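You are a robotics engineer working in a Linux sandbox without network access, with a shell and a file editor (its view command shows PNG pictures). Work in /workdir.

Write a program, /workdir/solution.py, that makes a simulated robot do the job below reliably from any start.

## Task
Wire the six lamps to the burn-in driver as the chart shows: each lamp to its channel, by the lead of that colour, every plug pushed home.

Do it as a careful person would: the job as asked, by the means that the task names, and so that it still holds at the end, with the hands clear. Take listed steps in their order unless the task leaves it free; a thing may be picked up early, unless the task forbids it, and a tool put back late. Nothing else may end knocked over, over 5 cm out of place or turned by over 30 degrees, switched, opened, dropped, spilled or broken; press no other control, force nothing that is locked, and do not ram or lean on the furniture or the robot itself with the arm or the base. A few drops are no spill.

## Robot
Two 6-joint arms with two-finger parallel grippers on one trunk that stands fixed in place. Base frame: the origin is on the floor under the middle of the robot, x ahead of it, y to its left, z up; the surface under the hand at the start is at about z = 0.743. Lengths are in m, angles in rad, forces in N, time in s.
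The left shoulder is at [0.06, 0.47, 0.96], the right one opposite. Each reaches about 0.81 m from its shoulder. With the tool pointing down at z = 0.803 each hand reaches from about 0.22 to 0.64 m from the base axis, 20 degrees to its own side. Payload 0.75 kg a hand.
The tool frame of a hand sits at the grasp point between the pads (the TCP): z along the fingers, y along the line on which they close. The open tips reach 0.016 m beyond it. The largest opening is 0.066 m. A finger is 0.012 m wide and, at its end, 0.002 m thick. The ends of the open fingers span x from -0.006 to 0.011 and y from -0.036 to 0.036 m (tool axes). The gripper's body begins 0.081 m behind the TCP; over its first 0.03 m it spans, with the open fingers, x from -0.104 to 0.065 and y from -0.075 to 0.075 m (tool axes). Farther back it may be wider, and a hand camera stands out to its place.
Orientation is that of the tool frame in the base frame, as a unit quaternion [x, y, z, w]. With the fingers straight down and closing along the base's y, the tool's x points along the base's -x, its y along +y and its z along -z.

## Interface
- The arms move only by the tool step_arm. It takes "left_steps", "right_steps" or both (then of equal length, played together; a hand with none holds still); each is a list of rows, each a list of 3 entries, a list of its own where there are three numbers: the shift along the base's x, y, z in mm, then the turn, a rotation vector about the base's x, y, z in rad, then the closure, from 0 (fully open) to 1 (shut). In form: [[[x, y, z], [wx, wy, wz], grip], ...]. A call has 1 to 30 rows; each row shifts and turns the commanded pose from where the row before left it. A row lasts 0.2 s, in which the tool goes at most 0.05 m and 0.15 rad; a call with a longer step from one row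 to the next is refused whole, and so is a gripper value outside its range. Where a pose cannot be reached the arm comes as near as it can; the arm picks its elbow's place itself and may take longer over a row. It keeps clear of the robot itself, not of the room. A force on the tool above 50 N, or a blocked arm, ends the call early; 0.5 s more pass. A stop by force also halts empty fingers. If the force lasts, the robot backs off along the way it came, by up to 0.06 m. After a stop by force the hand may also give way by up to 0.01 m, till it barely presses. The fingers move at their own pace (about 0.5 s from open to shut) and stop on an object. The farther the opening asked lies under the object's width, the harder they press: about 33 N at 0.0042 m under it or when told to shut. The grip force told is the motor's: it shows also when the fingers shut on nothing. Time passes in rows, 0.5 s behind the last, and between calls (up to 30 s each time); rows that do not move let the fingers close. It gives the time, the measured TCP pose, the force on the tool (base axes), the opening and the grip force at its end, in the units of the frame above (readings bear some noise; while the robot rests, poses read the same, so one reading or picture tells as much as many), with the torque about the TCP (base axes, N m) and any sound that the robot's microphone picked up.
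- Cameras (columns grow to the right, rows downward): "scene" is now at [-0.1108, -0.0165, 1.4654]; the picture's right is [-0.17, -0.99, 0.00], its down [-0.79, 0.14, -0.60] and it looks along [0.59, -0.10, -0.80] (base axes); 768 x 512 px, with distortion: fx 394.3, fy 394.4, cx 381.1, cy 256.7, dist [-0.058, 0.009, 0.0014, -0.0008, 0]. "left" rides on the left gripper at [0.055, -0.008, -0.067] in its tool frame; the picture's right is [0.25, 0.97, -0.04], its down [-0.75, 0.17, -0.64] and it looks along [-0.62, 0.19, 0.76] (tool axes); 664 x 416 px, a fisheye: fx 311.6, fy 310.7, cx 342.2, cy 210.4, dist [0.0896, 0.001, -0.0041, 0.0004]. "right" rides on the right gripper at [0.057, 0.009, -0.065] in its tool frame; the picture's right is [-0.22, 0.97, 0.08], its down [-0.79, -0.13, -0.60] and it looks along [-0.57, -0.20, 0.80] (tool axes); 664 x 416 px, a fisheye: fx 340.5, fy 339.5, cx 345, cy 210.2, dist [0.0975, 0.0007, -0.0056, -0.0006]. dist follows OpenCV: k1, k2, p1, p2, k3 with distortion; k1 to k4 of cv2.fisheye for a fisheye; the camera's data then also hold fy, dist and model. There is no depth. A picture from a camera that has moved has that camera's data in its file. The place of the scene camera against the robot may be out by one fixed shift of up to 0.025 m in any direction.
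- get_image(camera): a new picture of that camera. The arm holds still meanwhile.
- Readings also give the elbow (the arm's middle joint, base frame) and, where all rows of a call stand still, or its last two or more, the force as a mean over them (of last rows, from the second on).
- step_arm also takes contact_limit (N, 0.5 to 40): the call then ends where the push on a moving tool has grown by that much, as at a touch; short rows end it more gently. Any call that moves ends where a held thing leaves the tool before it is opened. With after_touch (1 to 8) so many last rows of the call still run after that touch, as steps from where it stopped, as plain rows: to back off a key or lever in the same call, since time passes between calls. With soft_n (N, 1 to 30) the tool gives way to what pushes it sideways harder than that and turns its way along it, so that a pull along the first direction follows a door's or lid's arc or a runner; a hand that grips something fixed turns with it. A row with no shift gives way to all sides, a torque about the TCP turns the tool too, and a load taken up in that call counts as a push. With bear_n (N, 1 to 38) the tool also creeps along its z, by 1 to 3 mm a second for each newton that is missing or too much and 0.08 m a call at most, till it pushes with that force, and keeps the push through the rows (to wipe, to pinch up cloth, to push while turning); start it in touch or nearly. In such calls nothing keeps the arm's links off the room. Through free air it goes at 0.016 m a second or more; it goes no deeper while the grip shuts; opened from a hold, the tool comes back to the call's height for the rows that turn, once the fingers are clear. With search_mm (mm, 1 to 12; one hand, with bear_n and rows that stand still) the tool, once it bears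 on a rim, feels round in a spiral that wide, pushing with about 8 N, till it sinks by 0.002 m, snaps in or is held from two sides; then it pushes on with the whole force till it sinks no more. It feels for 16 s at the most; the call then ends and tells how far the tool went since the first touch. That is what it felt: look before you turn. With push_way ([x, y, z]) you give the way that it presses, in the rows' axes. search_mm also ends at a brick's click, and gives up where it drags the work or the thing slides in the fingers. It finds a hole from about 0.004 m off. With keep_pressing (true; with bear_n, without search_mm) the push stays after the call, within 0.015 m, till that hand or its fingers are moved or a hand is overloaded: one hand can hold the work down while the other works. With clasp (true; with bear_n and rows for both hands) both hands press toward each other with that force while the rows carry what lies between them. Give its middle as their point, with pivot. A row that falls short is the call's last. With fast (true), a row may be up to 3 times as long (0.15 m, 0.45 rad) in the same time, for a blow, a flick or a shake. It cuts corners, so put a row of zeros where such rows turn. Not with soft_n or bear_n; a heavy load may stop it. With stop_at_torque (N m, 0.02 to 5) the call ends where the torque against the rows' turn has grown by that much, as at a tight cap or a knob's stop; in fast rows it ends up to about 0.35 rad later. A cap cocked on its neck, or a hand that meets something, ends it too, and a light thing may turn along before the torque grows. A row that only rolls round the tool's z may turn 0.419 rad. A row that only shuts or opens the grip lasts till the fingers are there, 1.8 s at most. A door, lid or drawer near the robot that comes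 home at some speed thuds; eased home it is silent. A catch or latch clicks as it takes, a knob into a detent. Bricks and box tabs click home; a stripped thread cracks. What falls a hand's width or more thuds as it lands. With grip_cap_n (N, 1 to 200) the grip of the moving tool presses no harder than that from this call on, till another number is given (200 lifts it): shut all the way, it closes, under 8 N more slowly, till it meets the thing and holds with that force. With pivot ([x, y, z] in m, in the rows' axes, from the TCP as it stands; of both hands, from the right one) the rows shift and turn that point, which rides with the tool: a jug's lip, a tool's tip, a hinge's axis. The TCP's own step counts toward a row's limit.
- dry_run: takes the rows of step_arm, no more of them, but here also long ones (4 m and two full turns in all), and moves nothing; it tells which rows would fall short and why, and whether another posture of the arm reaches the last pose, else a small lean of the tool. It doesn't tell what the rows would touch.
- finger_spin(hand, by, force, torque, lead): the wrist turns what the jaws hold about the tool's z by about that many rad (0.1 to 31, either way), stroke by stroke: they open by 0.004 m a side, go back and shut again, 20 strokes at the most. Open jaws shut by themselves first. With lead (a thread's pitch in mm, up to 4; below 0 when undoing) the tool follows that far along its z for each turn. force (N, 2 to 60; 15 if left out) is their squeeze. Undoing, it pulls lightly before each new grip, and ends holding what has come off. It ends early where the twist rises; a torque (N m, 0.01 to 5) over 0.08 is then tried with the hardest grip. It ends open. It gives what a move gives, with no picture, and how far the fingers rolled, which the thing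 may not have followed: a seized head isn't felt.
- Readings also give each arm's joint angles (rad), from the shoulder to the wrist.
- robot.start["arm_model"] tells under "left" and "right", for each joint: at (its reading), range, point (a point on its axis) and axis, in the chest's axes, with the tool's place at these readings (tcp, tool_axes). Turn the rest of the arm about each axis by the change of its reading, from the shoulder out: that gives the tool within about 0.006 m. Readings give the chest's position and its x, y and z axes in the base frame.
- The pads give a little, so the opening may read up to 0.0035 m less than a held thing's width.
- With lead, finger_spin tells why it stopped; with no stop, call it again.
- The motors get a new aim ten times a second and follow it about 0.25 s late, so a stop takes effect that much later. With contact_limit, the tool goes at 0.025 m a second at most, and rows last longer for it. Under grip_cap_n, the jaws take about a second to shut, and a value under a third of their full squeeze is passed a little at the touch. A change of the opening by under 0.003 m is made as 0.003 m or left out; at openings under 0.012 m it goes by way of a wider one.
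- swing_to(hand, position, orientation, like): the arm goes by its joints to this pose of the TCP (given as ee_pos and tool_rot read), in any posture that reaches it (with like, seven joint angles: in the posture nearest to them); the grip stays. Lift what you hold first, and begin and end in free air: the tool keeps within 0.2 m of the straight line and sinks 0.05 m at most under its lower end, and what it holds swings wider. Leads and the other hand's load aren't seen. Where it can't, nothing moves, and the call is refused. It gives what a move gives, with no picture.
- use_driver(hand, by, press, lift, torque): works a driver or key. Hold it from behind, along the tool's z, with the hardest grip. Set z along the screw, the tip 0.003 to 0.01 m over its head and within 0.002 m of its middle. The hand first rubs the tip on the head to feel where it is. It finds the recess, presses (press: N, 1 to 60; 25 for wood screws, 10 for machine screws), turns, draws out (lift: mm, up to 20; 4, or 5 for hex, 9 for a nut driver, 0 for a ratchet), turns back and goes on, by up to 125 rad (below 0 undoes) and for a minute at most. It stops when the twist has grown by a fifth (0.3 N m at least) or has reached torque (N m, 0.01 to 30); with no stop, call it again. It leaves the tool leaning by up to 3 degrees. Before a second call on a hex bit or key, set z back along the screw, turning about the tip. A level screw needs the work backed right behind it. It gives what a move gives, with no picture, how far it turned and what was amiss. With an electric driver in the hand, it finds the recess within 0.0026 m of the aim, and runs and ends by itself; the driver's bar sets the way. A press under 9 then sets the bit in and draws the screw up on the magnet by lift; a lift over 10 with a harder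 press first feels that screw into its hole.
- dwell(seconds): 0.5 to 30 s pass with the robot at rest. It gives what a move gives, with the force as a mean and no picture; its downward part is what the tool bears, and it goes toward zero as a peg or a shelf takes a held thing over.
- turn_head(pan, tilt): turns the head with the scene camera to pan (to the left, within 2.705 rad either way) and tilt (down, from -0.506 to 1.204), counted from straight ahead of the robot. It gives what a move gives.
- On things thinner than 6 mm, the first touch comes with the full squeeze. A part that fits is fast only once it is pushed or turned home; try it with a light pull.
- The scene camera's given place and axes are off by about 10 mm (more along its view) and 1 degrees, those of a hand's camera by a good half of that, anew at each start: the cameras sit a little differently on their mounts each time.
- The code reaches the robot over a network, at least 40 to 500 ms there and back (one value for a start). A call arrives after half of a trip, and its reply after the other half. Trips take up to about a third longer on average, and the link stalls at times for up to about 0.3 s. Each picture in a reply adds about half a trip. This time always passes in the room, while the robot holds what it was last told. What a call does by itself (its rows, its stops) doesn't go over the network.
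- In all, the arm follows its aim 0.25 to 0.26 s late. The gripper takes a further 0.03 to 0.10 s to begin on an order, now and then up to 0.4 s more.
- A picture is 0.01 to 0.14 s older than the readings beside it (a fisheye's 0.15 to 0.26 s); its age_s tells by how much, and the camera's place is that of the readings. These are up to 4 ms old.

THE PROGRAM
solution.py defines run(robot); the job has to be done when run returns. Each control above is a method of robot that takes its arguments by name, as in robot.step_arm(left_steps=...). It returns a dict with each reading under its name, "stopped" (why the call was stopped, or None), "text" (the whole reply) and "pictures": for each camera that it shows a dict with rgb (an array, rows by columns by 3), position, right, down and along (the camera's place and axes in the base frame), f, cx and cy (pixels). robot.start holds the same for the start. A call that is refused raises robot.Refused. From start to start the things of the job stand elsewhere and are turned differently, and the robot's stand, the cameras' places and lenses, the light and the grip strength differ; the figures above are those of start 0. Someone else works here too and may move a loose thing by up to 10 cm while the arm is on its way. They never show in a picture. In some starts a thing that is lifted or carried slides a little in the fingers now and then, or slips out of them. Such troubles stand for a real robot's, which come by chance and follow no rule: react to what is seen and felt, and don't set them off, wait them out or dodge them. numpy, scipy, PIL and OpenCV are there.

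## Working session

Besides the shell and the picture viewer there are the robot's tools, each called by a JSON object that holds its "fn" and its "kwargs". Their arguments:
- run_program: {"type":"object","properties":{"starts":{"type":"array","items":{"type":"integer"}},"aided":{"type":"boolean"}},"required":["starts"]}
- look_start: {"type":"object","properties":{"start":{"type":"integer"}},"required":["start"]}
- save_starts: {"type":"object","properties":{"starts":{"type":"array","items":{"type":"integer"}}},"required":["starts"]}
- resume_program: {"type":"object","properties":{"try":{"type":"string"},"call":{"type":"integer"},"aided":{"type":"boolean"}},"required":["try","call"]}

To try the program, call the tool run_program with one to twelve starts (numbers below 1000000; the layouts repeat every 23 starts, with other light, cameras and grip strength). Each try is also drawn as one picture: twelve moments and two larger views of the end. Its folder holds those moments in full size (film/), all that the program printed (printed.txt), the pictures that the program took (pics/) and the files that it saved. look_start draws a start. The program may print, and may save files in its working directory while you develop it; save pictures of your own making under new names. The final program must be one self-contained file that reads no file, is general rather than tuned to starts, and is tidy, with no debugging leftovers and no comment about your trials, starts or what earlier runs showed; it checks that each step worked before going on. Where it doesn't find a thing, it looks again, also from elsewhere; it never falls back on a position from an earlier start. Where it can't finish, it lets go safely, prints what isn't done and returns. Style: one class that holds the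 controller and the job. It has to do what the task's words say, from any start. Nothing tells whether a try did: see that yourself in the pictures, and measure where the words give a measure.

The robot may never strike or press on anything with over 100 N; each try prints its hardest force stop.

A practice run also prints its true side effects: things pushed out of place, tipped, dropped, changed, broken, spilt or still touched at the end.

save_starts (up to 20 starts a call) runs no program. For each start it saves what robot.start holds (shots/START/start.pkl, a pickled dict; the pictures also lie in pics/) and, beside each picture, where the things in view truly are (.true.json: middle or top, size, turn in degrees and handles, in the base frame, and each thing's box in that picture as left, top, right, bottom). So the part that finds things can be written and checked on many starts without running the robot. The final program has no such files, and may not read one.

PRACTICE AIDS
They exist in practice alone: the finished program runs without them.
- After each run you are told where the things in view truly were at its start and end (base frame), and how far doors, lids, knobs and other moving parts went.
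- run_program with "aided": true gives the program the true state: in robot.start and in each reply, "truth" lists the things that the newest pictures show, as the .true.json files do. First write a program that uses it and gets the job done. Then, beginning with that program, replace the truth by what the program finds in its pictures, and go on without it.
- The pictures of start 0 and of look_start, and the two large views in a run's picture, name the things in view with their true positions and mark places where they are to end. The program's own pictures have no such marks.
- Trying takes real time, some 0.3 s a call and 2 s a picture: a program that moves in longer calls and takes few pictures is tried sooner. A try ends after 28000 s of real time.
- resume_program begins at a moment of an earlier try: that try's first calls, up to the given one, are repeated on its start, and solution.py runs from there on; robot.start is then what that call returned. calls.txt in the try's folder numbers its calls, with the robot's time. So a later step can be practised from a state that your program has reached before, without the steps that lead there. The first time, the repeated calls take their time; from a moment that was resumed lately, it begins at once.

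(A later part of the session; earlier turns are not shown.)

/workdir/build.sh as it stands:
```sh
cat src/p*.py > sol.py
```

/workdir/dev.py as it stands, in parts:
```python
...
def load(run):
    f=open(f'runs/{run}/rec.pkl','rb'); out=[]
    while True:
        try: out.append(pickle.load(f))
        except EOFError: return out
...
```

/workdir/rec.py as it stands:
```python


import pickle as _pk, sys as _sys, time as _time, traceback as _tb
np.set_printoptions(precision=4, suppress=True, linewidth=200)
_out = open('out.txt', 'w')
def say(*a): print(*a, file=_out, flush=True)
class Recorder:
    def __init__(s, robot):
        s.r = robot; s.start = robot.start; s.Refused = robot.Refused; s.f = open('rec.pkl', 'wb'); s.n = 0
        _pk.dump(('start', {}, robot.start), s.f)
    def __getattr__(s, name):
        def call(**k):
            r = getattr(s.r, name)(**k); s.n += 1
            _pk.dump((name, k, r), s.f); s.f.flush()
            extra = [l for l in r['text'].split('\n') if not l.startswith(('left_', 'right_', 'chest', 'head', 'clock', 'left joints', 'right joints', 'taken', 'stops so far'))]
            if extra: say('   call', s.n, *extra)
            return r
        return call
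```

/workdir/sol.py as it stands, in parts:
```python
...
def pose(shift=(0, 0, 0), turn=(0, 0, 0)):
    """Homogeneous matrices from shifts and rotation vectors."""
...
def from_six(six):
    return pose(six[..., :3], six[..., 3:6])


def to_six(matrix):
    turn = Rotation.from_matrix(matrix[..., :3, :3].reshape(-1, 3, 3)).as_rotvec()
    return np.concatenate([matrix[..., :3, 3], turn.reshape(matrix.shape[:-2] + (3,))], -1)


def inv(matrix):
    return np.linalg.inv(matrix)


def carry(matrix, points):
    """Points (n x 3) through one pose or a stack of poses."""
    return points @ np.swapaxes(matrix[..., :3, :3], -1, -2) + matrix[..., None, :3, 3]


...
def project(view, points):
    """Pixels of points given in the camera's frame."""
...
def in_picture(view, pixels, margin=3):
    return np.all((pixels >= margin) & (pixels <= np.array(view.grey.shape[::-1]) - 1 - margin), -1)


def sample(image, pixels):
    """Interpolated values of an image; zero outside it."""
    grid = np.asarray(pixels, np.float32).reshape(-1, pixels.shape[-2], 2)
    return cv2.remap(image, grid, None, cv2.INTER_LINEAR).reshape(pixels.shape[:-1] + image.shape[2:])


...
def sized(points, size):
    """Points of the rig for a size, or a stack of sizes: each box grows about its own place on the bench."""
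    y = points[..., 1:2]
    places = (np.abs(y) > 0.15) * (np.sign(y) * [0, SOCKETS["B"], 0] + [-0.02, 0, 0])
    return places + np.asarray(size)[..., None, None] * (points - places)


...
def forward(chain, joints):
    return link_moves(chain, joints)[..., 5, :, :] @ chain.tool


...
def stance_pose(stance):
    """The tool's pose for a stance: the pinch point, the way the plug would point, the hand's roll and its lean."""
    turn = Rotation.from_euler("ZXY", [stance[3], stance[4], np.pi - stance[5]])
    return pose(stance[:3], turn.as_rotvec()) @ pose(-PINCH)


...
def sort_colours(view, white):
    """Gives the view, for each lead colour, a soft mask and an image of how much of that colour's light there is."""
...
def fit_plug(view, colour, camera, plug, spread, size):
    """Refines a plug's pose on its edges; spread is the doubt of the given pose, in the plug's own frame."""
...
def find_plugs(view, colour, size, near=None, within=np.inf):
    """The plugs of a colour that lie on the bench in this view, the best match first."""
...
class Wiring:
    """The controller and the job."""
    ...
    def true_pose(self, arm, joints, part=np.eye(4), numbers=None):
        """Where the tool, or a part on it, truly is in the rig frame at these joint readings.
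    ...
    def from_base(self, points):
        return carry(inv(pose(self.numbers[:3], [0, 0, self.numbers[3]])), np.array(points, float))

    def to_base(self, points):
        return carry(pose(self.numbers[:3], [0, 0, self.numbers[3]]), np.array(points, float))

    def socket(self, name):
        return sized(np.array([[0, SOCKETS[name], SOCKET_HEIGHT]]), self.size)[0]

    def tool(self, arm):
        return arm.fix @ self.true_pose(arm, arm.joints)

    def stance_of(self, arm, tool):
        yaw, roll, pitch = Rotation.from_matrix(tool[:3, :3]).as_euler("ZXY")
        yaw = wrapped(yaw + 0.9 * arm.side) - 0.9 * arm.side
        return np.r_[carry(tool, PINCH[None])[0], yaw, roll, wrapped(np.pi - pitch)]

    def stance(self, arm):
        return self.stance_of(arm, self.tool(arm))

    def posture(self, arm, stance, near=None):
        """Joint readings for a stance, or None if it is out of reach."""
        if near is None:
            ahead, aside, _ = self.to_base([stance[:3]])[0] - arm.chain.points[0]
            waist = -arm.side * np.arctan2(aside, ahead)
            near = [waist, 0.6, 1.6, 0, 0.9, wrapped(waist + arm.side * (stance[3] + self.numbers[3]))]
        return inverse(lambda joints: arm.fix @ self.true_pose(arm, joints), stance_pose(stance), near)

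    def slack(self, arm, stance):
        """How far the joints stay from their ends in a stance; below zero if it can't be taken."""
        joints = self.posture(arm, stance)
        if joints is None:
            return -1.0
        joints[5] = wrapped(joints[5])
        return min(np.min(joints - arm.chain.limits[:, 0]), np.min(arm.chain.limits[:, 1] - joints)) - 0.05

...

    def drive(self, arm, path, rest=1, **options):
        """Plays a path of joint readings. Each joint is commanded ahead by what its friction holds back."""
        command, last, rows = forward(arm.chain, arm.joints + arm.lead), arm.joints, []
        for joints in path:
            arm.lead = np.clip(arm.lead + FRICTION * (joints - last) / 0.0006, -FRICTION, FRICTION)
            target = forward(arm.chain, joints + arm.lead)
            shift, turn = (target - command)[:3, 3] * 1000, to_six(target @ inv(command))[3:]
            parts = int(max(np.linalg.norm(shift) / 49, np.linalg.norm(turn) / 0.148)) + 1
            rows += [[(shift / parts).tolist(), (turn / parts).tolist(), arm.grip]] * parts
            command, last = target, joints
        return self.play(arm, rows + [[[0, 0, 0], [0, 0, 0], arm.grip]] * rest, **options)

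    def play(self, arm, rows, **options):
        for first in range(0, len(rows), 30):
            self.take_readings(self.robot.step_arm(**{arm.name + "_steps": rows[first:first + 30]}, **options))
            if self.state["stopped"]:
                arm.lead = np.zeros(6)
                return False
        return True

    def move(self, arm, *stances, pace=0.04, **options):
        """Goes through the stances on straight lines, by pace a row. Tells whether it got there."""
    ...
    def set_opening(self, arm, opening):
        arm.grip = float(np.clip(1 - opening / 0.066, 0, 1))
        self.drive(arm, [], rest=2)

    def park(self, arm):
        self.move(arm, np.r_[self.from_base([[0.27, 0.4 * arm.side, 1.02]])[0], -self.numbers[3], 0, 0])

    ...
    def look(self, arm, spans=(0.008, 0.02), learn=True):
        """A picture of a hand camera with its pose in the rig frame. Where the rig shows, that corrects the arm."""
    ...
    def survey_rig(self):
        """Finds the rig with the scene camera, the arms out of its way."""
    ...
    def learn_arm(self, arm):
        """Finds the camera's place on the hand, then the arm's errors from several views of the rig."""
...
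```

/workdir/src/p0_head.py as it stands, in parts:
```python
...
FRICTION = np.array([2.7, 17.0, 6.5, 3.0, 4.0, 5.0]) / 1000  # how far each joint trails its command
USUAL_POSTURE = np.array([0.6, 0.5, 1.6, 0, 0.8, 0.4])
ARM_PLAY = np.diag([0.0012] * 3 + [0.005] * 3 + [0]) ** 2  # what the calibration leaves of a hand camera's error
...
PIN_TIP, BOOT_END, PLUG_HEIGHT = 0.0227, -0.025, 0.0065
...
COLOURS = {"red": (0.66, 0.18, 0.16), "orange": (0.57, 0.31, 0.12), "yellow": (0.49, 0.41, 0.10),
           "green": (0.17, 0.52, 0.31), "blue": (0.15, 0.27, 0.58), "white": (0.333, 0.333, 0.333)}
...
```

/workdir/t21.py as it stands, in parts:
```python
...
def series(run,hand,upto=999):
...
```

View /workdir/v/m.png

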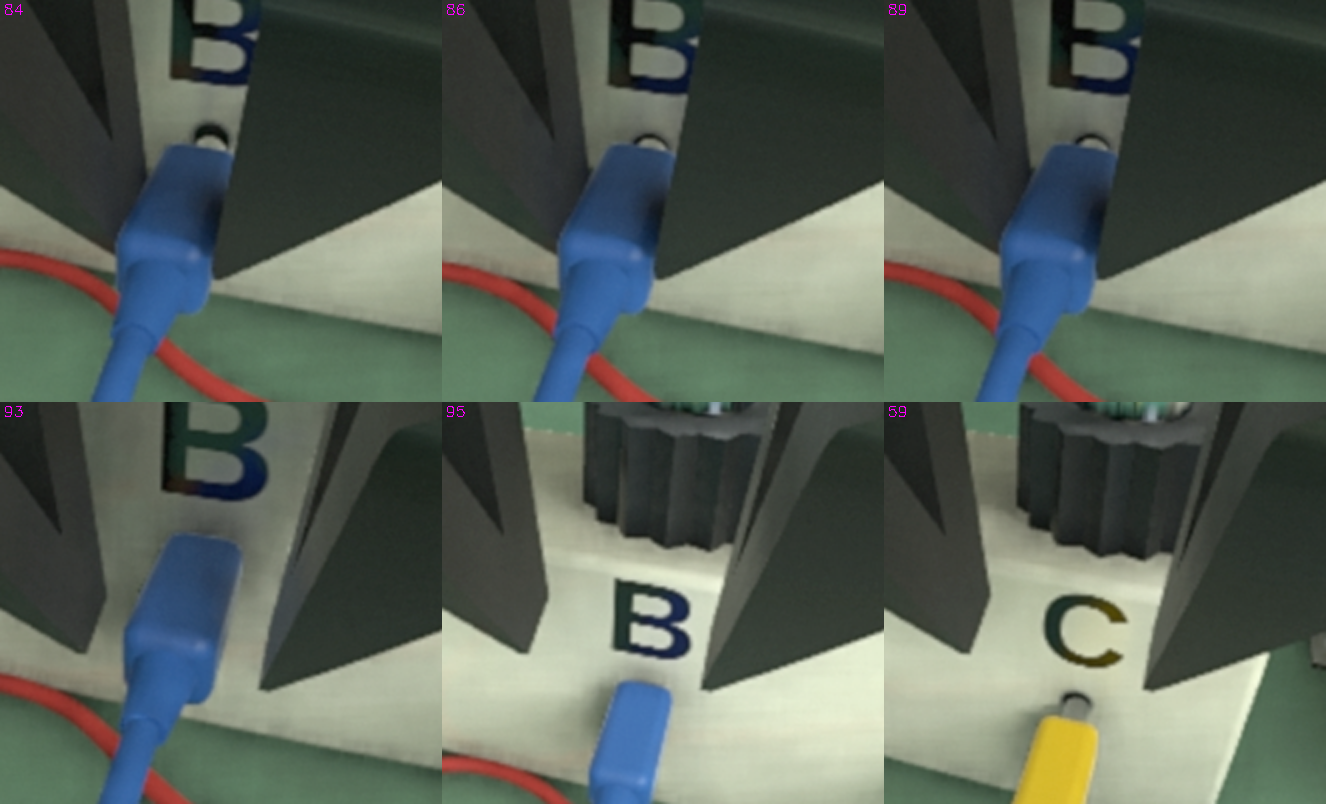

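```bash
cd /workdir && for s in 15 17; do cat runs/010_start$s/out.txt | paste -sd' ' | sed -E 's/ +/ /g; s/ ([0-9]+ (over|shut|lifted|near|in|push|relax|open|held))/\n\1/g' | cut -c1-190 | grep -v -E "over|shut"; done; tail -5 runs/010_start12/out.txt; cat t20.py t21.py
```

```text
yellow 0.8707246 [-200.7 125.2 4.6 -1424.3 0.0 380.0]
36 lifted [-202.3 126.5 60.4 -1426.4 -6.4 372.3] F [ -1.5 1.8 -10.4] open 0.0115 33.5 pre [ 2.6 -0.1 -0.3 30.6 -2.5 -2.3]
37 held 0.62 [ 3.0 -0.2 -0.7 10.0 34.9 8.6]
39 held 0.58 [ 2.3 -0.4 -0.1 15.1 52.9 7.5] tip [ -30.5 -0.6 1.9]
40 near [ -39.8 202.4 42.1 -9.5 -13.8 430.8] F [ -16.0 9.6 5.8] open 0.0115 33.3 tip [ -14.9 -0.5 0.5]
41 held 0.62 [ 2.3 -0.4 -0.2 20.1 52.4 7.0] tip [ -14.9 -0.7 0.7]
42 near [ -31.9 203.4 41.0 -10.3 -17.9 432.7] F [ -16.0 10.0 5.0] open 0.0115 33.0 tip [ -7.0 0.5 -0.6]
43 held 0.62 [ 2.3 -0.4 -0.2 23.0 50.3 7.9] tip [ -6.9 0.4 -0.6]
44 near [ -28.1 203.3 41.8 -1.2 -25.1 428.6] F [ -17.3 11.3 2.4] open 0.0115 32.7 tip [ -3.2 0.6 0.1]
45 held 0.58 [ 1.7 -0.5 0.4 24.4 68.7 10.3] tip [ -3.8 0.3 0.2]
46 in [ -22.7 202.5 41.1 -3.9 -27.0 449.1] F [ -19.0 12.2 6.3] open 0.0115 32.9 tip [ 1.5 -0.3 0.0]
47 held 0.62 [ 3.2 -0.1 -0.9 23.4 29.8 5.4] tip [ 1.2 -0.4 0.1]
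48 push [ -21.4 202.3 41.2 -0.8 -26.4 447.3] F [ -25.9 15.5 8.8] open 0.0115 33.1 tip [ 2.9 -0.5 0.1] call 49 heard: snap
49 push [ -18.6 202.3 41.1 -2.5 -25.1 445.6] F [ -17.8 8.9 10.0] open 0.0115 32.4 tip [ 5.7 -0.5 -0.1]
50 held 0.58 [ 1.6 -0.6 0.6 25.2 76.9 15.6] tip [ 5.8 -0.5 0.3]
51 push [ -17.4 202.5 41.4 -4.9 -23.7 443.3] F [ -34.1 20.7 12.5] open 0.0115 33.1 tip [ 6.9 -0.4 0.2]
52 push [ -17.3 202.5 41.5 -3.7 -21.3 435.5] F [ -40.0 23.8 15.7] open 0.0115 33.2 tip [ 7.0 -0.3 0.1]
53 held 0.58 [ 1.6 -0.5 0.6 25.0 77.0 17.6] tip [ 6.5 -0.6 0.3]
54 relax [ -17.9 202.2 41.4 -4.8 -24.4 450.5] F [ 2.3 -4.2 11.0] open 0.0115 33.0
56 open [ -17.9 202.0 41.1 -3.4 -26.5 448.0] F [ -3.8 2.8 -1.3] open 0.0243 0.0 blue 0.9940939 [-226.0 38.7 4.2 -1744.7 0.0 380.0]
74 lifted [-226.1 38.0 59.7 -1745.0 -5.9 370.3] F [ -0.9 1.1 -11.1] open 0.0115 33.2 pre [ 0.6 -0.1 0.1 12.8 -17.6 -1.6]
75 held 0.65 [ 2.1 0.0 -0.9 4.6 8.9 -3.2]
77 held 0.67 [ 1.8 0.0 -0.8 7.4 12.0 -5.4] tip [ -32.3 -2.0 6.3]
78 near [ -39.4 274.4 42.1 4.6 -5.6 391.2] F [ -15.9 7.0 5.3] open 0.0115 33.1 tip [ -14.9 -0.5 -0.2]
79 held 0.67 [ 0.9 -0.2 -0.0 12.2 37.4 0.3] tip [ -16.1 -1.3 0.3]
80 near [ -30.9 275.3 41.0 2.8 -11.0 416.1] F [ -14.9 8.2 4.8] open 0.0115 33.1 tip [ -7.3 0.2 -0.6]
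81 held 0.68 [ 0.2 -0.3 0.6 18.1 50.2 3.5] tip [ -7.9 0.1 -0.5]
82 near [ -24.5 273.9 41.6 -7.3 -23.2 435.9] F [ -8.3 4.3 4.6] open 0.0115 32.6 tip [ -1.7 -1.4 0.8]
83 held 0.65 [ 1.6 -0.0 -0.6 17.3 20.7 -1.9] tip [ -0.7 -1.6 0.7]
84 in [ -24.3 275.2 40.8 4.2 -16.1 397.9] F [ -19.0 8.2 3.8] open 0.0115 33.3 tip [ -0.0 0.2 -1.5]
85 held 0.67 [ 0.6 -0.2 0.3 17.8 43.8 3.7] tip [ -0.3 -0.1 -1.0]
86 push [ -24.3 274.8 41.3 5.8 -15.2 388.7] F [ -25.6 10.8 6.4] open 0.0115 32.9 tip [ -0.0 -0.1 -1.2]
87 push [ -24.1 274.9 41.4 6.5 -13.6 380.4] F [ -33.2 13.8 11.1] open 0.0115 32.7 tip [ 0.1 -0.0 -1.2]
88 held 0.67 [ 0.7 -0.2 0.2 17.7 41.8 4.5] tip [ 0.6 -0.0 -1.4]
89 push [ -23.5 274.8 41.3 9.5 -6.3 365.0] F [ -39.6 16.6 14.8] open 0.0115 32.5 tip [ 0.7 -0.1 -1.7]
90 relax [ -23.6 274.0 38.9 7.2 -9.8 379.3] F [ 6.3 -5.1 6.3] open 0.0115 33.0
92 open [ -22.8 273.8 38.9 10.4 -8.5 386.1] F [ 8.5 -5.0 1.2] open 0.0243 0.0 skip red
yellow 0.7853127 [-188.6 146.0 5.1 -990.6 0.0 380.0]
36 lifted [-188.2 147.7 67.4 -991.2 2.3 378.2] F [ -2.0 1.7 -10.3] open 0.012 28.7 pre [ 0.9 -1.9 -0.7 48.3 10.7 3.7]
37 held 0.68 [ 3.7 0.2 -1.9 6.5 -6.4 13.5]
39 held 0.73 [ 3.3 0.0 -1.5 7.7 11.0 10.5] tip [ -32.9 -0.4 -3.8]
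40 near [ -41.1 198.4 45.3 -12.8 -12.4 386.0] F [ -10.2 4.2 3.3] open 0.0122 29.2 tip [ -15.0 -0.7 0.1]
41 held 0.73 [ 3.4 0.0 -1.6 12.8 10.8 10.9] tip [ -15.2 -0.9 0.3]
42 near [ -34.4 199.7 45.8 -8.8 -7.3 394.1] F [ -13.6 6.3 2.6] open 0.0122 28.7 tip [ -8.2 0.7 0.7]
43 held 0.67 [ 3.4 0.0 -1.7 12.4 6.1 8.0] tip [ -8.2 0.3 0.8]
44 near [ -29.5 199.4 43.5 -5.7 -14.5 381.9] F [ -13.7 6.1 3.5] open 0.0122 29.5 tip [ -3.3 0.4 -1.8]
45 held 0.73 [ 3.2 -0.0 -1.5 13.9 14.5 7.8] tip [ -3.6 0.5 -1.6]
46 in [ -25.3 198.5 44.0 -8.0 -18.0 390.2] F [ -16.4 6.5 4.9] open 0.0122 29.2 tip [ 0.7 -0.6 -1.1]
47 held 0.73 [ 3.2 0.0 -1.4 14.5 13.7 9.0] tip [ 0.9 -0.7 -1.0]
48 push [ -24.7 198.2 44.0 -0.3 -17.8 383.8] F [ -31.3 9.9 10.6] open 0.0122 29.2 tip [ 1.3 -0.6 -1.3]
49 push [ -24.8 198.5 43.8 2.0 -15.4 378.9] F [ -36.8 12.8 14.1] open 0.0122 28.6 tip [ 1.2 -0.3 -1.6]
50 held 0.73 [ 3.2 0.0 -1.4 15.0 10.4 7.9] tip [ 1.0 -0.7 -1.0]
51 push [ -24.9 198.0 44.2 3.5 -14.1 370.8] F [ -43.5 12.2 16.1] open 0.0122 29.2 tip [ 1.1 -0.8 -1.4]
52 relax [ -24.8 197.5 43.9 5.6 -16.5 379.4] F [ -6.0 -1.9 12.5] open 0.0122 29.1
54 open [ -21.1 197.5 44.2 -2.1 -20.1 391.6] F [ -4.4 2.1 2.2] open 0.0242 0.1 skip blue red 0.96999055 [-114.3 62.1 5.0 -1739.7 0.0 380.0]
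78 lifted [-113.1 66.7 63.9 -1726.9 -4.0 376.1] F [ 0.2 0.0 -8.9] open 0.012 29.3 pre [ 5.5 0.6 -2.0 -9.7 12.7 -13.2]
79 held 0.67 [ 5.5 0.1 -1.8 7.6 -0.8 0.7]
81 held 0.52 [ 5.3 0.2 -1.9 3.9 -19.4 -4.4] tip [ -31.8 2.2 0.0]
82 near [ -43.3 60.6 44.8 2.4 -5.1 362.6] F [ -16.0 12.9 2.9] open 0.0122 29.4 tip [ -15.1 -0.0 -0.8]
83 held 0.67 [ 4.4 0.0 -1.1 6.0 12.6 -0.4] tip [ -16.3 -0.4 -0.4]
84 near [ -34.3 61.8 44.0 3.3 -9.3 389.5] F [ -14.5 11.2 4.5] open 0.0122 29.0 tip [ -6.8 1.1 -0.7]
85 held 0.66 [ 4.4 0.0 -1.0 6.5 17.3 2.2] tip [ -6.6 1.0 -0.6]
86 near [ -29.1 62.0 45.7 6.9 -4.9 398.4] F [ -4.3 5.0 3.8] open 0.0122 29.1 tip [ -1.7 1.5 1.2]
87 held 0.67 [ 4.1 -0.0 -0.8 8.5 25.6 3.5] tip [ -2.2 1.3 1.4]
88 in [ -27.4 59.2 44.1 -12.4 -5.6 397.9] F [ -21.7 15.7 5.4] open 0.0122 28.4 tip [ -0.3 -1.9 -0.4]
89 held 0.67 [ 3.8 -0.1 -0.5 9.1 38.8 7.3] tip [ -0.4 -1.9 -0.5]
90 push [ -27.5 59.2 43.9 -9.8 -5.4 395.1] F [ -24.3 16.3 6.8] open 0.012 29.7 tip [ -0.4 -1.9 -0.6]
91 push [ -27.3 59.0 43.7 -10.0 -4.5 393.6] F [ -29.0 17.5 8.5] open 0.012 28.9 tip [ -0.2 -2.0 -0.9]
92 held 0.67 [ 3.5 -0.1 -0.2 10.4 42.2 14.8] tip [ -0.4 -2.1 -0.7]
93 push [ -27.2 58.1 43.4 -5.2 -4.0 387.7] F [ -36.8 22.5 11.8] open 0.0122 28.6 tip [ -0.1 -2.8 -1.3]
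94 relax [ -27.6 58.4 43.1 -13.7 -5.9 400.5] F [ 4.2 -8.3 7.7] open 0.0122 29.0
96 open [ -25.4 58.5 43.0 -19.7 -7.8 404.4] F [ 2.9 -4.6 2.9] open 0.0242 0.0
  File "solution.py", line 845, in go
    v=j.look(a,spans=()); sort_colours(v,white); p=find_plugs(v,colour,j.size,p.place,0.02)[0]; st('over'); say('   plug',round(p.score,2),gs(p)*1000)
                                                   ~~~~~~~~~~~~~~~~~~~~~~~~~~~~~~~~~~~~~~~~^^^
IndexError: list index out of range

from dev import *
Z=[]
for run in RUNS[::2]:
    n,V,S,M=cached(run); wh={h:white_of([w for w in V if w.hand==h],n[4]) for h in HANDS}; G=[]
    for v in V:
        if not v.sighting or v.sighting.marks<100: continue
        sort_colours(v,wh[v.hand])
        for c in ('red','white','yellow'):
            for p in find_plugs(v,c,n[4],v.camera[:3,3],0.25):
                if p.score<0.85 or p.place[0]<-0.2: continue
                g=next((g for g in G if g[0]==c and np.linalg.norm(g[1]-p.place)<0.014),None)
                if g is None: g=(c,p.place,[]); G.append(g)
                g[2].append((v.camera[:3,3],p.place))
    z=[];r=[]
    for c,_,O in G:
        if len(O)<4: continue
        A=[np.eye(3)-np.outer(*[unit(p-e)]*2) for e,p in O]; X=np.linalg.solve(sum(A),sum(a@e for a,(e,p) in zip(A,O))); z.append(X[2]*1000)
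    print(run,n[4].round(3),np.array(z).round(1)); Z+=z
print(np.median(Z))
from dev import *
np.set_printoptions(formatter={'float':lambda x:'%7.2f'%x})
def jac(ch,q):
    m=link_moves(ch,q); p=(m[...,:3,:3]@ch.points[...,None])[...,0]+m[...,:3,3]; ax=(m[...,:3,:3]@ch.axes[...,None])[...,0]
    return np.c_[np.cross(ax,forward(ch,q)[:3,3]-p),ax]
def series(run,hand,upto=999):
    L=load(run); j=Wiring(Fake(L[0][2])); a=j.arms[hand=='right']; C=forward(a.chain,a.joints); out=[]
    for n,(name,k,r) in enumerate(L[1:upto],1):
        if hand+'_steps' in k:
            for s,w,g in k[hand+'_steps']:
                C=C.copy(); C[:3,3]+=np.array(s)/1000; C[:3,:3]=pose(turn=w)[:3,:3]@C[:3,:3]
            old=a.joints; j.take_readings(r); cq=inverse(lambda q:forward(a.chain,q),C,a.joints)
            if cq is not None: out.append(np.r_[n,cq-a.joints,-jac(a.chain,a.joints)@np.r_[r[hand+'_contact_force'],r[hand+'_wrist_torque']],a.joints-old,gravity_levers(a.chain,a.joints)])
    return np.array(out)
if __name__=='__main__':
  for run,lo,hi in (('008_start22',2,50),('009_start12',76,88),('009_start20',42,54)):
    S=series(run,'left'); S=S[(S[:,0]>=lo)&(S[:,0]<=hi)]
    P=np.array([np.polyfit(S[:,1+i],S[:,7+i],1) for i in range(6)])
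    print(run,'K',P[:,0],'res',np.array([np.std(np.polyval(P[i],S[:,1+i])-S[:,7+i]) for i in range(6)]),'\n  range',S[:,7:13].min(0),S[:,7:13].max(0))
  for run in RUNS[2:8]:
    for h in HANDS:
        S=series(run,h); print(run,h[0],np.array([np.median(S[(S[:,13+i]>.003)&(S[:,13+i]<.05),7+i]) for i in range(6)]),np.array([np.median(S[(S[:,13+i]<-.003)&(S[:,13+i]>-.05),7+i]) for i in range(6)]))
```

```bash
cd /workdir && cat > t23.py <<'EOF'
from t21 import *
for run,lo,hi in (('010_start20',44,57),('010_start20',119,128),('010_start15',44,56),('010_start17',86,96)):
    S=series(run,'left'); S=S[(S[:,0]>=lo)&(S[:,0]<=hi)]; L=load(run)
    np.set_printoptions(formatter={'float':lambda x:'%6.1f'%x})
    for s in S: print(int(s[0]),'lead',s[1:7]*1000,'tau',s[7:13],'dq',s[13:19]*1000,'M',L[int(s[0])][2]['left_wrist_torque'])
    print()
EOF
python3 t23.py
```

```text
44 lead [   6.7   19.3  -29.8  -24.0   10.6   31.5] tau [  -0.4    0.1   -3.2   -0.2   -2.0    0.0] dq [  -5.6    7.6  -11.7    7.2  -15.3  -18.5] M [0.29, 0.36, 0.08]
46 lead [   2.6   19.5  -33.6  -10.2   18.7   13.8] tau [   0.4   -0.7   -5.5   -0.3   -2.6   -0.1] dq [  -1.5    8.5  -13.8    0.2   13.9    3.0] M [-0.26, -0.28, -0.04]
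48 lead [  -0.1   21.4  -38.0   -9.1   16.7   10.5] tau [  -0.2   -0.3   -5.9   -0.3   -2.9    0.1] dq [  -0.4    4.6   -8.3    4.0    7.2   -5.0] M [-0.17, -0.32, -0.15]
49 lead [  -2.6   24.5  -43.3  -11.0   12.7    9.4] tau [  -1.3   -0.4   -7.5   -0.6   -3.7    0.0] dq [  -0.5    3.3   -7.4    6.9    9.4   -7.1] M [-0.15, -0.39, -0.11]
51 lead [  -4.9   27.3  -47.5  -14.5    6.0    6.8] tau [  -1.1    0.4   -9.6   -0.7   -5.1    0.0] dq [  -0.7    3.7   -8.7    8.5   12.2   -5.4] M [-0.15, -0.37, -0.1]
52 lead [  -7.7   31.4  -54.1  -14.5    2.0    4.0] tau [  -1.8    0.6  -10.9   -0.9   -5.8    0.0] dq [  -0.2    2.5   -6.4    4.9    9.5   -5.1] M [-0.15, -0.42, -0.06]
54 lead [  -9.9   32.0  -55.9  -23.9   -7.9   10.2] tau [  -1.5    1.6  -12.2   -0.9   -6.9    0.0] dq [  -0.7    6.0  -11.3   14.2   15.6  -14.0] M [-0.03, -0.41, -0.04]
55 lead [  -2.3    9.8  -24.4  -22.4   -2.4   15.5] tau [  -1.8    4.8    2.9   -0.2    0.5   -0.1] dq [   1.0   -0.2   13.0  -17.4  -24.8   19.7] M [0.25, 0.29, 0.23]
56 lead [   3.4    9.7  -24.9  -14.9   18.3   13.0] tau [  -0.5    1.3    1.3    0.0    0.6    0.0] dq [  -5.7    0.1    0.4   -7.5  -20.7    2.5] M [-0.04, -0.12, -0.04]

119 lead [   0.2   16.2  -39.4    0.3   19.9   -7.3] tau [   1.3   -1.7   -6.2   -0.5   -3.6   -0.1] dq [  -3.7    3.0   -5.3   -9.2    7.0   -1.1] M [-0.36, -0.22, -0.05]
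121 lead [  -2.4   20.1  -45.6   -4.9   13.4   -3.1] tau [  -0.3   -0.1   -5.1   -0.7   -3.6   -0.1] dq [  -3.1    5.4   -5.7    0.1  -15.3   -7.0] M [0.21, 0.35, 0.15]
123 lead [  -6.4   21.7  -46.7   -7.7    3.4  -12.3] tau [  -0.2   -1.2  -10.4   -1.0   -6.5   -0.1] dq [   0.1    5.4  -12.9    6.9   15.3    0.9] M [-0.17, -0.37, -0.01]
124 lead [ -10.3   26.3  -54.5   -7.3    0.3  -19.7] tau [  -0.7   -0.3  -10.9   -1.2   -7.1   -0.1] dq [   0.1    2.5   -6.5    3.5    8.7   -0.8] M [-0.19, -0.39, 0.07]
126 lead [  -0.3    7.9  -24.5   -1.4    5.3   -6.2] tau [  -1.5    6.4    5.9    0.3    2.0   -0.1] dq [   1.9   -6.1   19.0  -19.4  -24.3   13.6] M [0.33, 0.13, 0.26]
127 lead [  -0.1    8.4  -26.3    0.3   15.2   -0.7] tau [  -0.8    2.2    3.2    0.2    1.3    0.0] dq [  -0.2   -0.4    1.8   -1.7   -9.8   -5.5] M [0.34, 0.25, 0.11]

44 lead [  -0.3   21.0  -32.6   -3.6   15.0    1.8] tau [   0.1   -1.8   -6.1   -0.4   -3.2    0.0] dq [  -5.8    7.7  -19.0   16.1    9.0   -9.9] M [-0.23, -0.28, -0.12]
46 lead [  -1.9   21.8  -34.0   -6.8    7.2   -0.0] tau [   0.3   -0.4   -6.1   -0.5   -3.8   -0.1] dq [  -0.4    8.6   -7.2  -23.5  -17.3   18.6] M [0.05, 0.19, 0.11]
48 lead [  -3.7   24.2  -38.4   -3.8    6.6   -6.9] tau [  -0.3    0.2   -7.3   -0.6   -4.4   -0.0] dq [  -1.1    5.2  -10.9    2.3    7.0   -1.7] M [-0.17, -0.28, -0.04]
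49 lead [  -3.7   23.9  -37.7   -5.6    4.8   -3.3] tau [  -0.9    1.9   -4.1   -0.4   -3.3   -0.0] dq [  -3.0    8.1  -16.2    7.0    8.5  -12.0] M [0.42, 0.34, 0.19]
51 lead [  -5.0   28.2  -45.9   -5.4    5.6   -2.8] tau [  -0.2    0.7   -9.5   -0.7   -6.0   -0.0] dq [  -1.7    3.6   -7.7    5.0    5.8   -8.8] M [-0.13, -0.23, -0.02]
52 lead [  -7.2   32.4  -51.5   -8.9   -1.2   -2.4] tau [  -0.5    1.4  -10.7   -0.8   -7.0    0.0] dq [  -0.7    3.7  -10.4    8.6   13.6   -8.7] M [-0.12, -0.23, -0.06]
54 lead [   2.4   13.5  -19.3   -7.8    1.4    7.4] tau [  -1.1    6.5    4.6    0.1    1.0   -0.1] dq [   1.8   -5.6   17.1  -18.6  -22.9   19.4] M [0.32, 0.42, 0.24]
55 lead [   2.4   14.6  -20.8  -10.8    1.9    7.4] tau [   0.1   -1.2   -1.7   -0.0   -0.6    0.1] dq [  -0.1   -1.2    1.5    3.0   -0.5   -0.0] M [-0.17, -0.28, -0.14]

86 lead [  -0.2   17.3  -38.9   14.4   17.4  -18.1] tau [   1.1    0.8   -1.4    0.0   -1.5   -0.0] dq [  -2.0    7.0  -15.9  -15.1    9.0    7.0] M [0.21, 0.25, 0.14]
88 lead [  -3.4   16.4  -35.4    5.3    2.7  -13.9] tau [   0.3   -0.8   -7.1   -0.7   -4.4   -0.0] dq [  -2.0    8.5   -9.5    8.1   -8.2  -26.1] M [-0.13, -0.27, -0.02]
90 lead [  -7.2   21.6  -44.5    5.5    2.7  -20.7] tau [   0.1   -1.0   -8.1   -1.0   -5.4   -0.2] dq [  -0.5    1.2   -3.2    3.7    4.0   -1.6] M [0.28, 0.21, 0.31]
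91 lead [ -11.3   26.2  -53.9    7.5    4.2  -26.7] tau [  -1.1   -0.3   -8.6   -1.2   -5.6   -0.1] dq [  -0.2    1.8   -3.1    1.9    2.6   -2.4] M [0.04, -0.16, 0.07]
93 lead [ -15.3   26.2  -53.8    3.0   -3.1  -32.1] tau [  -1.2    0.3  -10.5   -1.4   -7.0   -0.1] dq [  -0.3    6.5  -12.7    8.3   11.5   -2.9] M [-0.02, -0.28, 0.13]
94 lead [  -5.0    9.1  -25.6    6.8    1.0  -14.9] tau [  -2.1    5.3    5.0    0.2    1.6   -0.2] dq [   2.4   -6.6   18.0  -17.0  -20.4   10.1] M [0.37, 0.13, 0.36]
95 lead [  -2.0    8.2  -25.2    8.5    8.5   -8.0] tau [  -1.1    2.1    2.4    0.1    0.8    0.0] dq [  -2.9    0.9   -0.4   -1.8   -7.5   -6.9] M [0.31, 0.15, 0.12]
```

```bash
cd /workdir && python3 - <<'EOF'
import re
p='src/p7_job.py'; s=open(p).read()
old=s[s.index('    def drive(self'):s.index('    def play(self')]
new='''    def drive(self, arm, path, rest=1):
        """Plays a path of joint readings. Each joint is commanded ahead by what its friction holds back."""
        arm.aim, last, aims = arm.joints + arm.lead, arm.joints, []
        for joints in path:
            arm.lead = np.clip(arm.lead + FRICTION * (joints - last) / 0.0006, -FRICTION, FRICTION)
            aims.append(joints + arm.lead)
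            last = joints
        return self.command(arm, aims, rest)

    def command(self, arm, aims, rest=1):
        """Takes the motors' aim through these joint angles. Tells whether that ran without a stop."""
        rows = []
        for aim in aims:
            before, after = forward(arm.chain, np.array([arm.aim, aim]))
            shift, turn = (after - before)[:3, 3] * 1000, to_six(after @ inv(before))[3:]
            parts = int(max(np.linalg.norm(shift) / 49, np.linalg.norm(turn) / 0.148)) + 1
            rows += [[(shift / parts).tolist(), (turn / parts).tolist(), arm.grip]] * parts
            arm.aim = aim
        return self.play(arm, rows + [[[0, 0, 0], [0, 0, 0], arm.grip]] * rest)

    def press(self, arm, stance, force, point, rows=4):
        """Aims at a stance with the motors wound up so that the point on the tool pushes along x with this force."""
        joints = self.posture(arm, stance, arm.joints)
        ahead = self.posture(arm, stance + [0.001, 0, 0, 0, 0, 0], joints)
        depths = self.true_pose(arm, joints + np.vstack([np.zeros(6), 1e-5 * np.eye(6)]), pose(point))[:, 0, 3]
        arm.lead = FRICTION * np.sign(force) * np.clip((ahead - joints) / 0.0002, -1, 1)
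        aim = joints + arm.lead + force * (depths[1:] - depths[0]) / 1e-5 / STIFFNESS
        return self.command(arm, np.linspace(arm.aim, aim, rows + 1)[1:], rest=2)

'''
s=s.replace(old,new); open(p,'w').write(s)
p='src/p0_head.py'; s=open(p).read()
s=s.replace("USUAL_POSTURE =","STIFFNESS = np.array([140, 250, 320, 90, 200, 40])  # of each joint's motor, in N m per rad\nUSUAL_POSTURE ="); open(p,'w').write(s)
EOF
cat > e.py <<'EOF'
def white_of(W,size):
    P=sized(np.array([[0,s*y,0.022] for s in (1,-1) for y in np.linspace(.18,.37,30)]),size); wh=[]
    for v in W:
        px=project(v,carry(inv(v.camera),P)); ok=in_picture(v,px)&(sample(v.hidden,px)<.5); wh.append(sample(v.rgb,px)[ok])
    wh=np.vstack(wh); return np.median(wh/wh[:,1:2],0)
def run(robot):
    np.set_printoptions(formatter={'float':lambda x:'%6.1f'%x})
    R=Recorder(robot); j=Wiring(R)
    j.survey_rig()
    for a in j.arms:
        try: go(R,j,a)
        except Exception: say(_tb.format_exc())
        j.move(a,j.stance(a)+[-0.02,0,0.08,0,0,0]); j.park(a)
def go(R,j,a):
    j.learn_arm(a); white=None
    Rz=pose(turn=[0,0,-j.numbers[3]])[:3,:3]
    def F(): return Rz@np.array(j.state[a.name+'_contact_force'])
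    def st(tag): say(R.n,tag,j.stance(a)*1000,'F',F(),'open',a.opening)
    P=[]
    for y in (0.15,0.05):
        y=j.from_base([[0.4,y*a.side,0.8]])[0,1]
        j.move(a,[-0.22,y,0.18,0,0,-0.2]); v=j.look(a)
        if white is None: white=white_of([v],j.size)
        sort_colours(v,white); P+=[p for c in COLOURS for p in find_plugs(v,c,j.size)]
    def gs(p): return np.r_[carry(p.pose,np.array([[-0.001,0,0]]))[0],np.arctan2(p.pose[1,0],p.pose[0,0]),0,0.38]
    def free(p): return min([np.linalg.norm(p.place-o.place) for o in P if np.linalg.norm(p.place-o.place)>0.012]+[0.06])
    Q=[p for p in P if j.slack(a,gs(p))>0.05 and j.to_base([p.place])[0,0]>0.3 and p.place[0]<-0.07 and p.score>0.8]
    p=max(Q,key=lambda p:p.score+10*free(p)); colour=p.colour; say(a.name,colour,p.score,gs(p)*1000,j.size)
    j.move(a,gs(p)+[0,0,0.06,0,0,0]); j.set_opening(a,0.026)
    for h in (0.025,0.0,None):
        v=j.look(a,spans=()); sort_colours(v,white); p=find_plugs(v,colour,j.size,p.place,0.03)[0]
        if h is not None: j.move(a,gs(p)+[0,0,h,0,0,0],pace=0.01)
    pre=inv(j.tool(a))@p.pose; home=j.stance(a)
    j.set_opening(a,0)
    j.move(a,j.stance(a)+[0,0,0.06,0,0,0]); st('lifted')
    if a.opening<0.008: j.set_opening(a,0.066); return
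    nominal=inv(stance_pose([0,0,0,0,0,0.38]))
    e=to_six(inv(nominal)@pre); say('   pre      ',e*1000)
    prior=nominal@from_six(e*[1,0,1,0,1,0])
    def inhand(v):
        sort_colours(v,white)
        s,h=fit_plug(v,colour,a.mount,prior,[.002,.001,.002,.01,.01,.02],j.size*1.023)
        return h
    held=inhand(j.look(a)); say('   held     ',to_six(inv(nominal)@held)*1000)
    for sock in ('ABC1234' if a.side>0 else 'FED6543'):
        S=j.socket(sock); T=lambda:carry(held,np.array([[PIN_TIP*j.size,0,0]]))[0]
        def aim(gap): return j.stance_of(a,pose(S-[gap+PIN_TIP*j.size,0,0])@inv(held))
        def tip(): return np.r_[carry(j.tool(a),T()[None])[0]-S,to_six(j.tool(a)@held)[3:]]*1000
        if j.slack(a,aim(-0.012))<0: continue
        j.move(a,aim(0.06)+[0,0,0.02,0,0,0],aim(0.03))
        for gap in (0.016,0.007):
            held=inhand(j.look(a)); j.move(a,aim(gap),pace=0.005,rest=2)
        held=inhand(j.look(a)); F0=F(); say(R.n,sock,'near',tip(),F0,'held',to_six(inv(nominal)@held)*1000,'q',a.joints)
        j.move(a,aim(0.0),pace=0.003,rest=2); say(R.n,'   in ',tip(),F()-F0)
        for f in (4,8,12,16,20,24,28):
            j.press(a,aim(-tip()[0]/1000-0.001),f,T()); say(R.n,'   %2d '%f,tip(),F()-F0)
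            if j.state['stopped'] or np.linalg.norm(F())>43: break
            if 'snap' in j.state['text']:
                j.press(a,aim(-tip()[0]/1000-0.001),f,T()); say(R.n,'   %2d '%f,tip(),F()-F0); break
        j.press(a,j.stance(a),0,T()); held=inhand(j.look(a,learn=False)); say(R.n,'   rel',tip(),F(),'held',to_six(inv(nominal)@held)*1000)
        for f in (-3,-6,-9,-12,-15,-18):
            j.press(a,aim(-tip()[0]/1000+0.002),f,T())
            if tip()[0]<-4: break
        say(R.n,'   out',f,tip())
        j.move(a,aim(0.06))
    j.move(a,home+[0,0,0.06,0,0,0],home+[0,0,0.003,0,0,0]); j.set_opening(a,0.03)
EOF
sh build.sh; cat sol.py rec.py e.py > solution.py
```

```text
(no output)
```

{"fn": "run_program", "kwargs": {"starts": [20,15,17,0]}}

```text
start 20: the program ran to its end; ended at 394 s after 222 calls; force stops 0; side effects: none; picture: runs/011_start20/film.png
truly, at the start (base frame, m): red lead middle [0.48, 0.341, 0.735]; red plug middle [0.461, 0.257, 0.738], turned -104.0 degrees; red plug middle [0.464, 0.173, 0.738], turned 90.0 degrees; blue lead middle [0.376, 0.247, 0.735]; blue plug middle [0.336, 0.092, 0.738], turned 177.0 degrees; blue plug middle [0.398, 0.13, 0.738], turned -143.0 degrees; yellow lead middle [0.226, 0.31, 0.733]; yellow plug middle [0.251, 0.182, 0.738], turned -69.0 degrees; yellow plug middle [0.294, 0.181, 0.738], turned -140.0 degrees; green lead middle [0.419, -0.134, 0.735]; green plug middle [0.376, -0.016, 0.738], turned -124.0 degrees; green plug middle [0.412, 0.022, 0.738], turned 91.0 degrees; white lead middle [0.503, -0.177, 0.735]; white plug middle [0.49, -0.024, 0.738], turned 103.0 degrees; white plug middle [0.539, -0.053, 0.738], turned -14.0 degrees; orange lead middle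 [0.251, -0.134, 0.731]
truly, at the end (base frame, m): red lead middle [0.48, 0.341, 0.735]; red plug middle [0.461, 0.257, 0.738], turned -104.0 degrees; red plug middle [0.464, 0.173, 0.738], turned 5.0 degrees; blue lead middle [0.336, 0.131, 0.735]; blue plug middle [0.44, 0.061, 0.739], turned 26.0 degrees; blue plug middle [0.482, 0.125, 0.738], turned -45.0 degrees; yellow lead middle [0.216, 0.311, 0.732]; yellow plug middle [0.217, 0.168, 0.739], turned 117.0 degrees; yellow plug middle [0.232, 0.178, 0.738], turned -178.0 degrees; green lead middle [0.419, -0.136, 0.735]; green plug middle [0.376, -0.016, 0.738], turned -123.0 degrees; green plug middle [0.419, 0.019, 0.738], turned 8.0 degrees; white lead middle [0.503, -0.177, 0.735]; white plug middle [0.49, -0.024, 0.738], turned 96.0 degrees; white plug middle [0.539, -0.053, 0.738], turned -18.0 degrees; orange lead middle [0.242, -0.141, 0.73]

start 15: the program ran to its end; ended at 489 s after 261 calls; force stops 0; side effects: none; picture: runs/011_start15/film.png
truly, at the start (base frame, m): red lead middle [0.517, 0.228, 0.737]; red plug middle [0.455, 0.142, 0.74], turned -160.0 degrees; red plug middle [0.463, 0.065, 0.74], turned 79.0 degrees; blue lead middle [0.291, 0.144, 0.736]; blue plug middle [0.226, -0.013, 0.74], turned 63.0 degrees; blue plug middle [0.33, 0.024, 0.74], turned -59.0 degrees; yellow lead middle [0.457, 0.18, 0.736]; yellow plug middle [0.364, 0.108, 0.74], turned -144.0 degrees; yellow plug middle [0.417, 0.02, 0.74], turned -29.0 degrees; green lead middle [0.469, -0.152, 0.738]; green plug middle [0.404, -0.028, 0.74], turned 76.0 degrees; green plug middle [0.449, -0.01, 0.74], turned 110.0 degrees; white lead middle [0.381, -0.264, 0.736];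 white plug middle [0.374, -0.119, 0.74], turned -56.0 degrees; white plug middle [0.453, -0.132, 0.74], turned 63.0 degrees; orange lead middle [0.271, -0.261, 0.736]
truly, at the end (base frame, m): red lead middle [0.517, 0.228, 0.737]; red plug middle [0.455, 0.142, 0.74], turned -160.0 degrees; red plug middle [0.463, 0.065, 0.74], turned 79.0 degrees; blue lead middle [0.33, 0.161, 0.736]; blue plug middle [0.244, 0.03, 0.74], turned 49.0 degrees; blue plug middle [0.329, 0.023, 0.74], turned -68.0 degrees; yellow lead middle [0.457, 0.18, 0.736]; yellow plug middle [0.363, 0.108, 0.74], turned -144.0 degrees; yellow plug middle [0.417, 0.02, 0.74], turned -20.0 degrees; green lead middle [0.412, -0.213, 0.737]; green plug middle [0.368, -0.081, 0.74], turned 56.0 degrees; green plug middle [0.458, -0.064, 0.74], turned 86.0 degrees; white lead middle [0.384, -0.216, 0.738]; white plug middle [0.35, -0.078, 0.74], turned 9.0 degrees; white plug middle [0.457, -0.128, 0.745], turned 170.0 degrees; orange lead middle [0.27, -0.262, 0.736]

start 17: the program ran to its end; ended at 492 s after 286 calls; force stops 1, the hardest at 50 N; side effects: none; picture: runs/011_start17/film.png
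truly, at the start (base frame, m): red lead middle [0.462, 0.311, 0.752]; red plug middle [0.435, 0.153, 0.755], turned 75.0 degrees; red plug middle [0.478, 0.188, 0.755], turned -96.0 degrees; blue lead middle [0.285, 0.322, 0.753]; blue plug middle [0.245, 0.192, 0.755], turned 179.0 degrees; blue plug middle [0.288, 0.169, 0.755], turned 137.0 degrees; yellow lead middle [0.282, 0.353, 0.754]; yellow plug middle [0.353, 0.227, 0.756], turned -51.0 degrees; yellow plug middle [0.393, 0.255, 0.755], turned -138.0 degrees; green lead middle [0.31, -0.081, 0.754]; green plug middle [0.359, 0.025, 0.755], turned 173.0 degrees; green plug middle [0.385, 0.055, 0.755], turned 174.0 degrees; white lead middle [0.474, -0.033, 0.752]; white plug middle [0.481, 0.125, 0.755], turned 94.0 degrees; white plug middle [0.446, 0.063, 0.756], turned -45.0 degrees; orange lead middle [0.402, -0.185, 0.752]
truly, at the end (base frame, m): red lead middle [0.386, 0.27, 0.752]; red plug middle [0.436, 0.157, 0.755], turned -123.0 degrees; red plug middle [0.523, 0.179, 0.755], turned 72.0 degrees; blue lead middle [0.282, 0.324, 0.753]; blue plug middle [0.245, 0.192, 0.755], turned 179.0 degrees; blue plug middle [0.289, 0.172, 0.755], turned 135.0 degrees; yellow lead middle [0.278, 0.353, 0.753]; yellow plug middle [0.301, 0.205, 0.755], turned -76.0 degrees; yellow plug middle [0.393, 0.255, 0.755], turned -164.0 degrees; green lead middle [0.408, -0.167, 0.754]; green plug middle [0.348, -0.032, 0.755], turned 101.0 degrees; green plug middle [0.402, -0.027, 0.755], turned -132.0 degrees; white lead middle [0.474, -0.032, 0.752]; white plug middle [0.481, 0.125, 0.755], turned 6.0 degrees; white plug middle [0.448, 0.066, 0.756], turned -45.0 degrees; orange lead middle [0.412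, -0.198, 0.755]

start 0: the program ran to its end; ended at 319 s after 187 calls; force stops 0; side effects: none; picture: runs/011_start0/film.png
truly, at the start (base frame, m): red lead middle [0.458, 0.192, 0.747]; red plug middle [0.452, 0.041, 0.75], turned 112.0 degrees; red plug middle [0.514, 0.093, 0.75], turned -128.0 degrees; blue lead middle [0.354, 0.136, 0.746]; blue plug middle [0.286, 0.007, 0.75], turned 61.0 degrees; blue plug middle [0.332, -0.008, 0.75], turned 74.0 degrees; yellow lead middle [0.351, 0.259, 0.747]; yellow plug middle [0.291, 0.136, 0.75], turned -109.0 degrees; yellow plug middle [0.426, 0.114, 0.75], turned -48.0 degrees; green lead middle [0.421, -0.219, 0.746]; green plug middle [0.428, -0.091, 0.75], turned -135.0 degrees; green plug middle [0.466, -0.071, 0.75], turned 82.0 degrees; white lead middle [0.492, -0.36, 0.746]; white plug middle [0.479, -0.231, 0.75], turned -33.0 degrees; white plug middle [0.522, -0.209, 0.75], turned 120.0 degrees; orange lead middle [0.251, -0.256, 0.746]
truly, at the end (base frame, m): red lead middle [0.458, 0.192, 0.747]; red plug middle [0.452, 0.041, 0.75], turned 112.0 degrees; red plug middle [0.514, 0.093, 0.75], turned -128.0 degrees; blue lead middle [0.354, 0.136, 0.746]; blue plug middle [0.286, 0.007, 0.75], turned 61.0 degrees; blue plug middle [0.332, -0.008, 0.75], turned 74.0 degrees; yellow lead middle [0.351, 0.259, 0.747]; yellow plug middle [0.291, 0.136, 0.75], turned -109.0 degrees; yellow plug middle [0.426, 0.114, 0.75], turned -48.0 degrees; green lead middle [0.421, -0.219, 0.746]; green plug middle [0.428, -0.09, 0.75], turned -134.0 degrees; green plug middle [0.466, -0.071, 0.75], turned 78.0 degrees; white lead middle [0.492, -0.36, 0.746]; white plug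 middle [0.479, -0.231, 0.75], turned -33.0 degrees; white plug middle [0.522, -0.209, 0.75], turned 120.0 degrees; orange lead middle [0.247, -0.25, 0.746]
```

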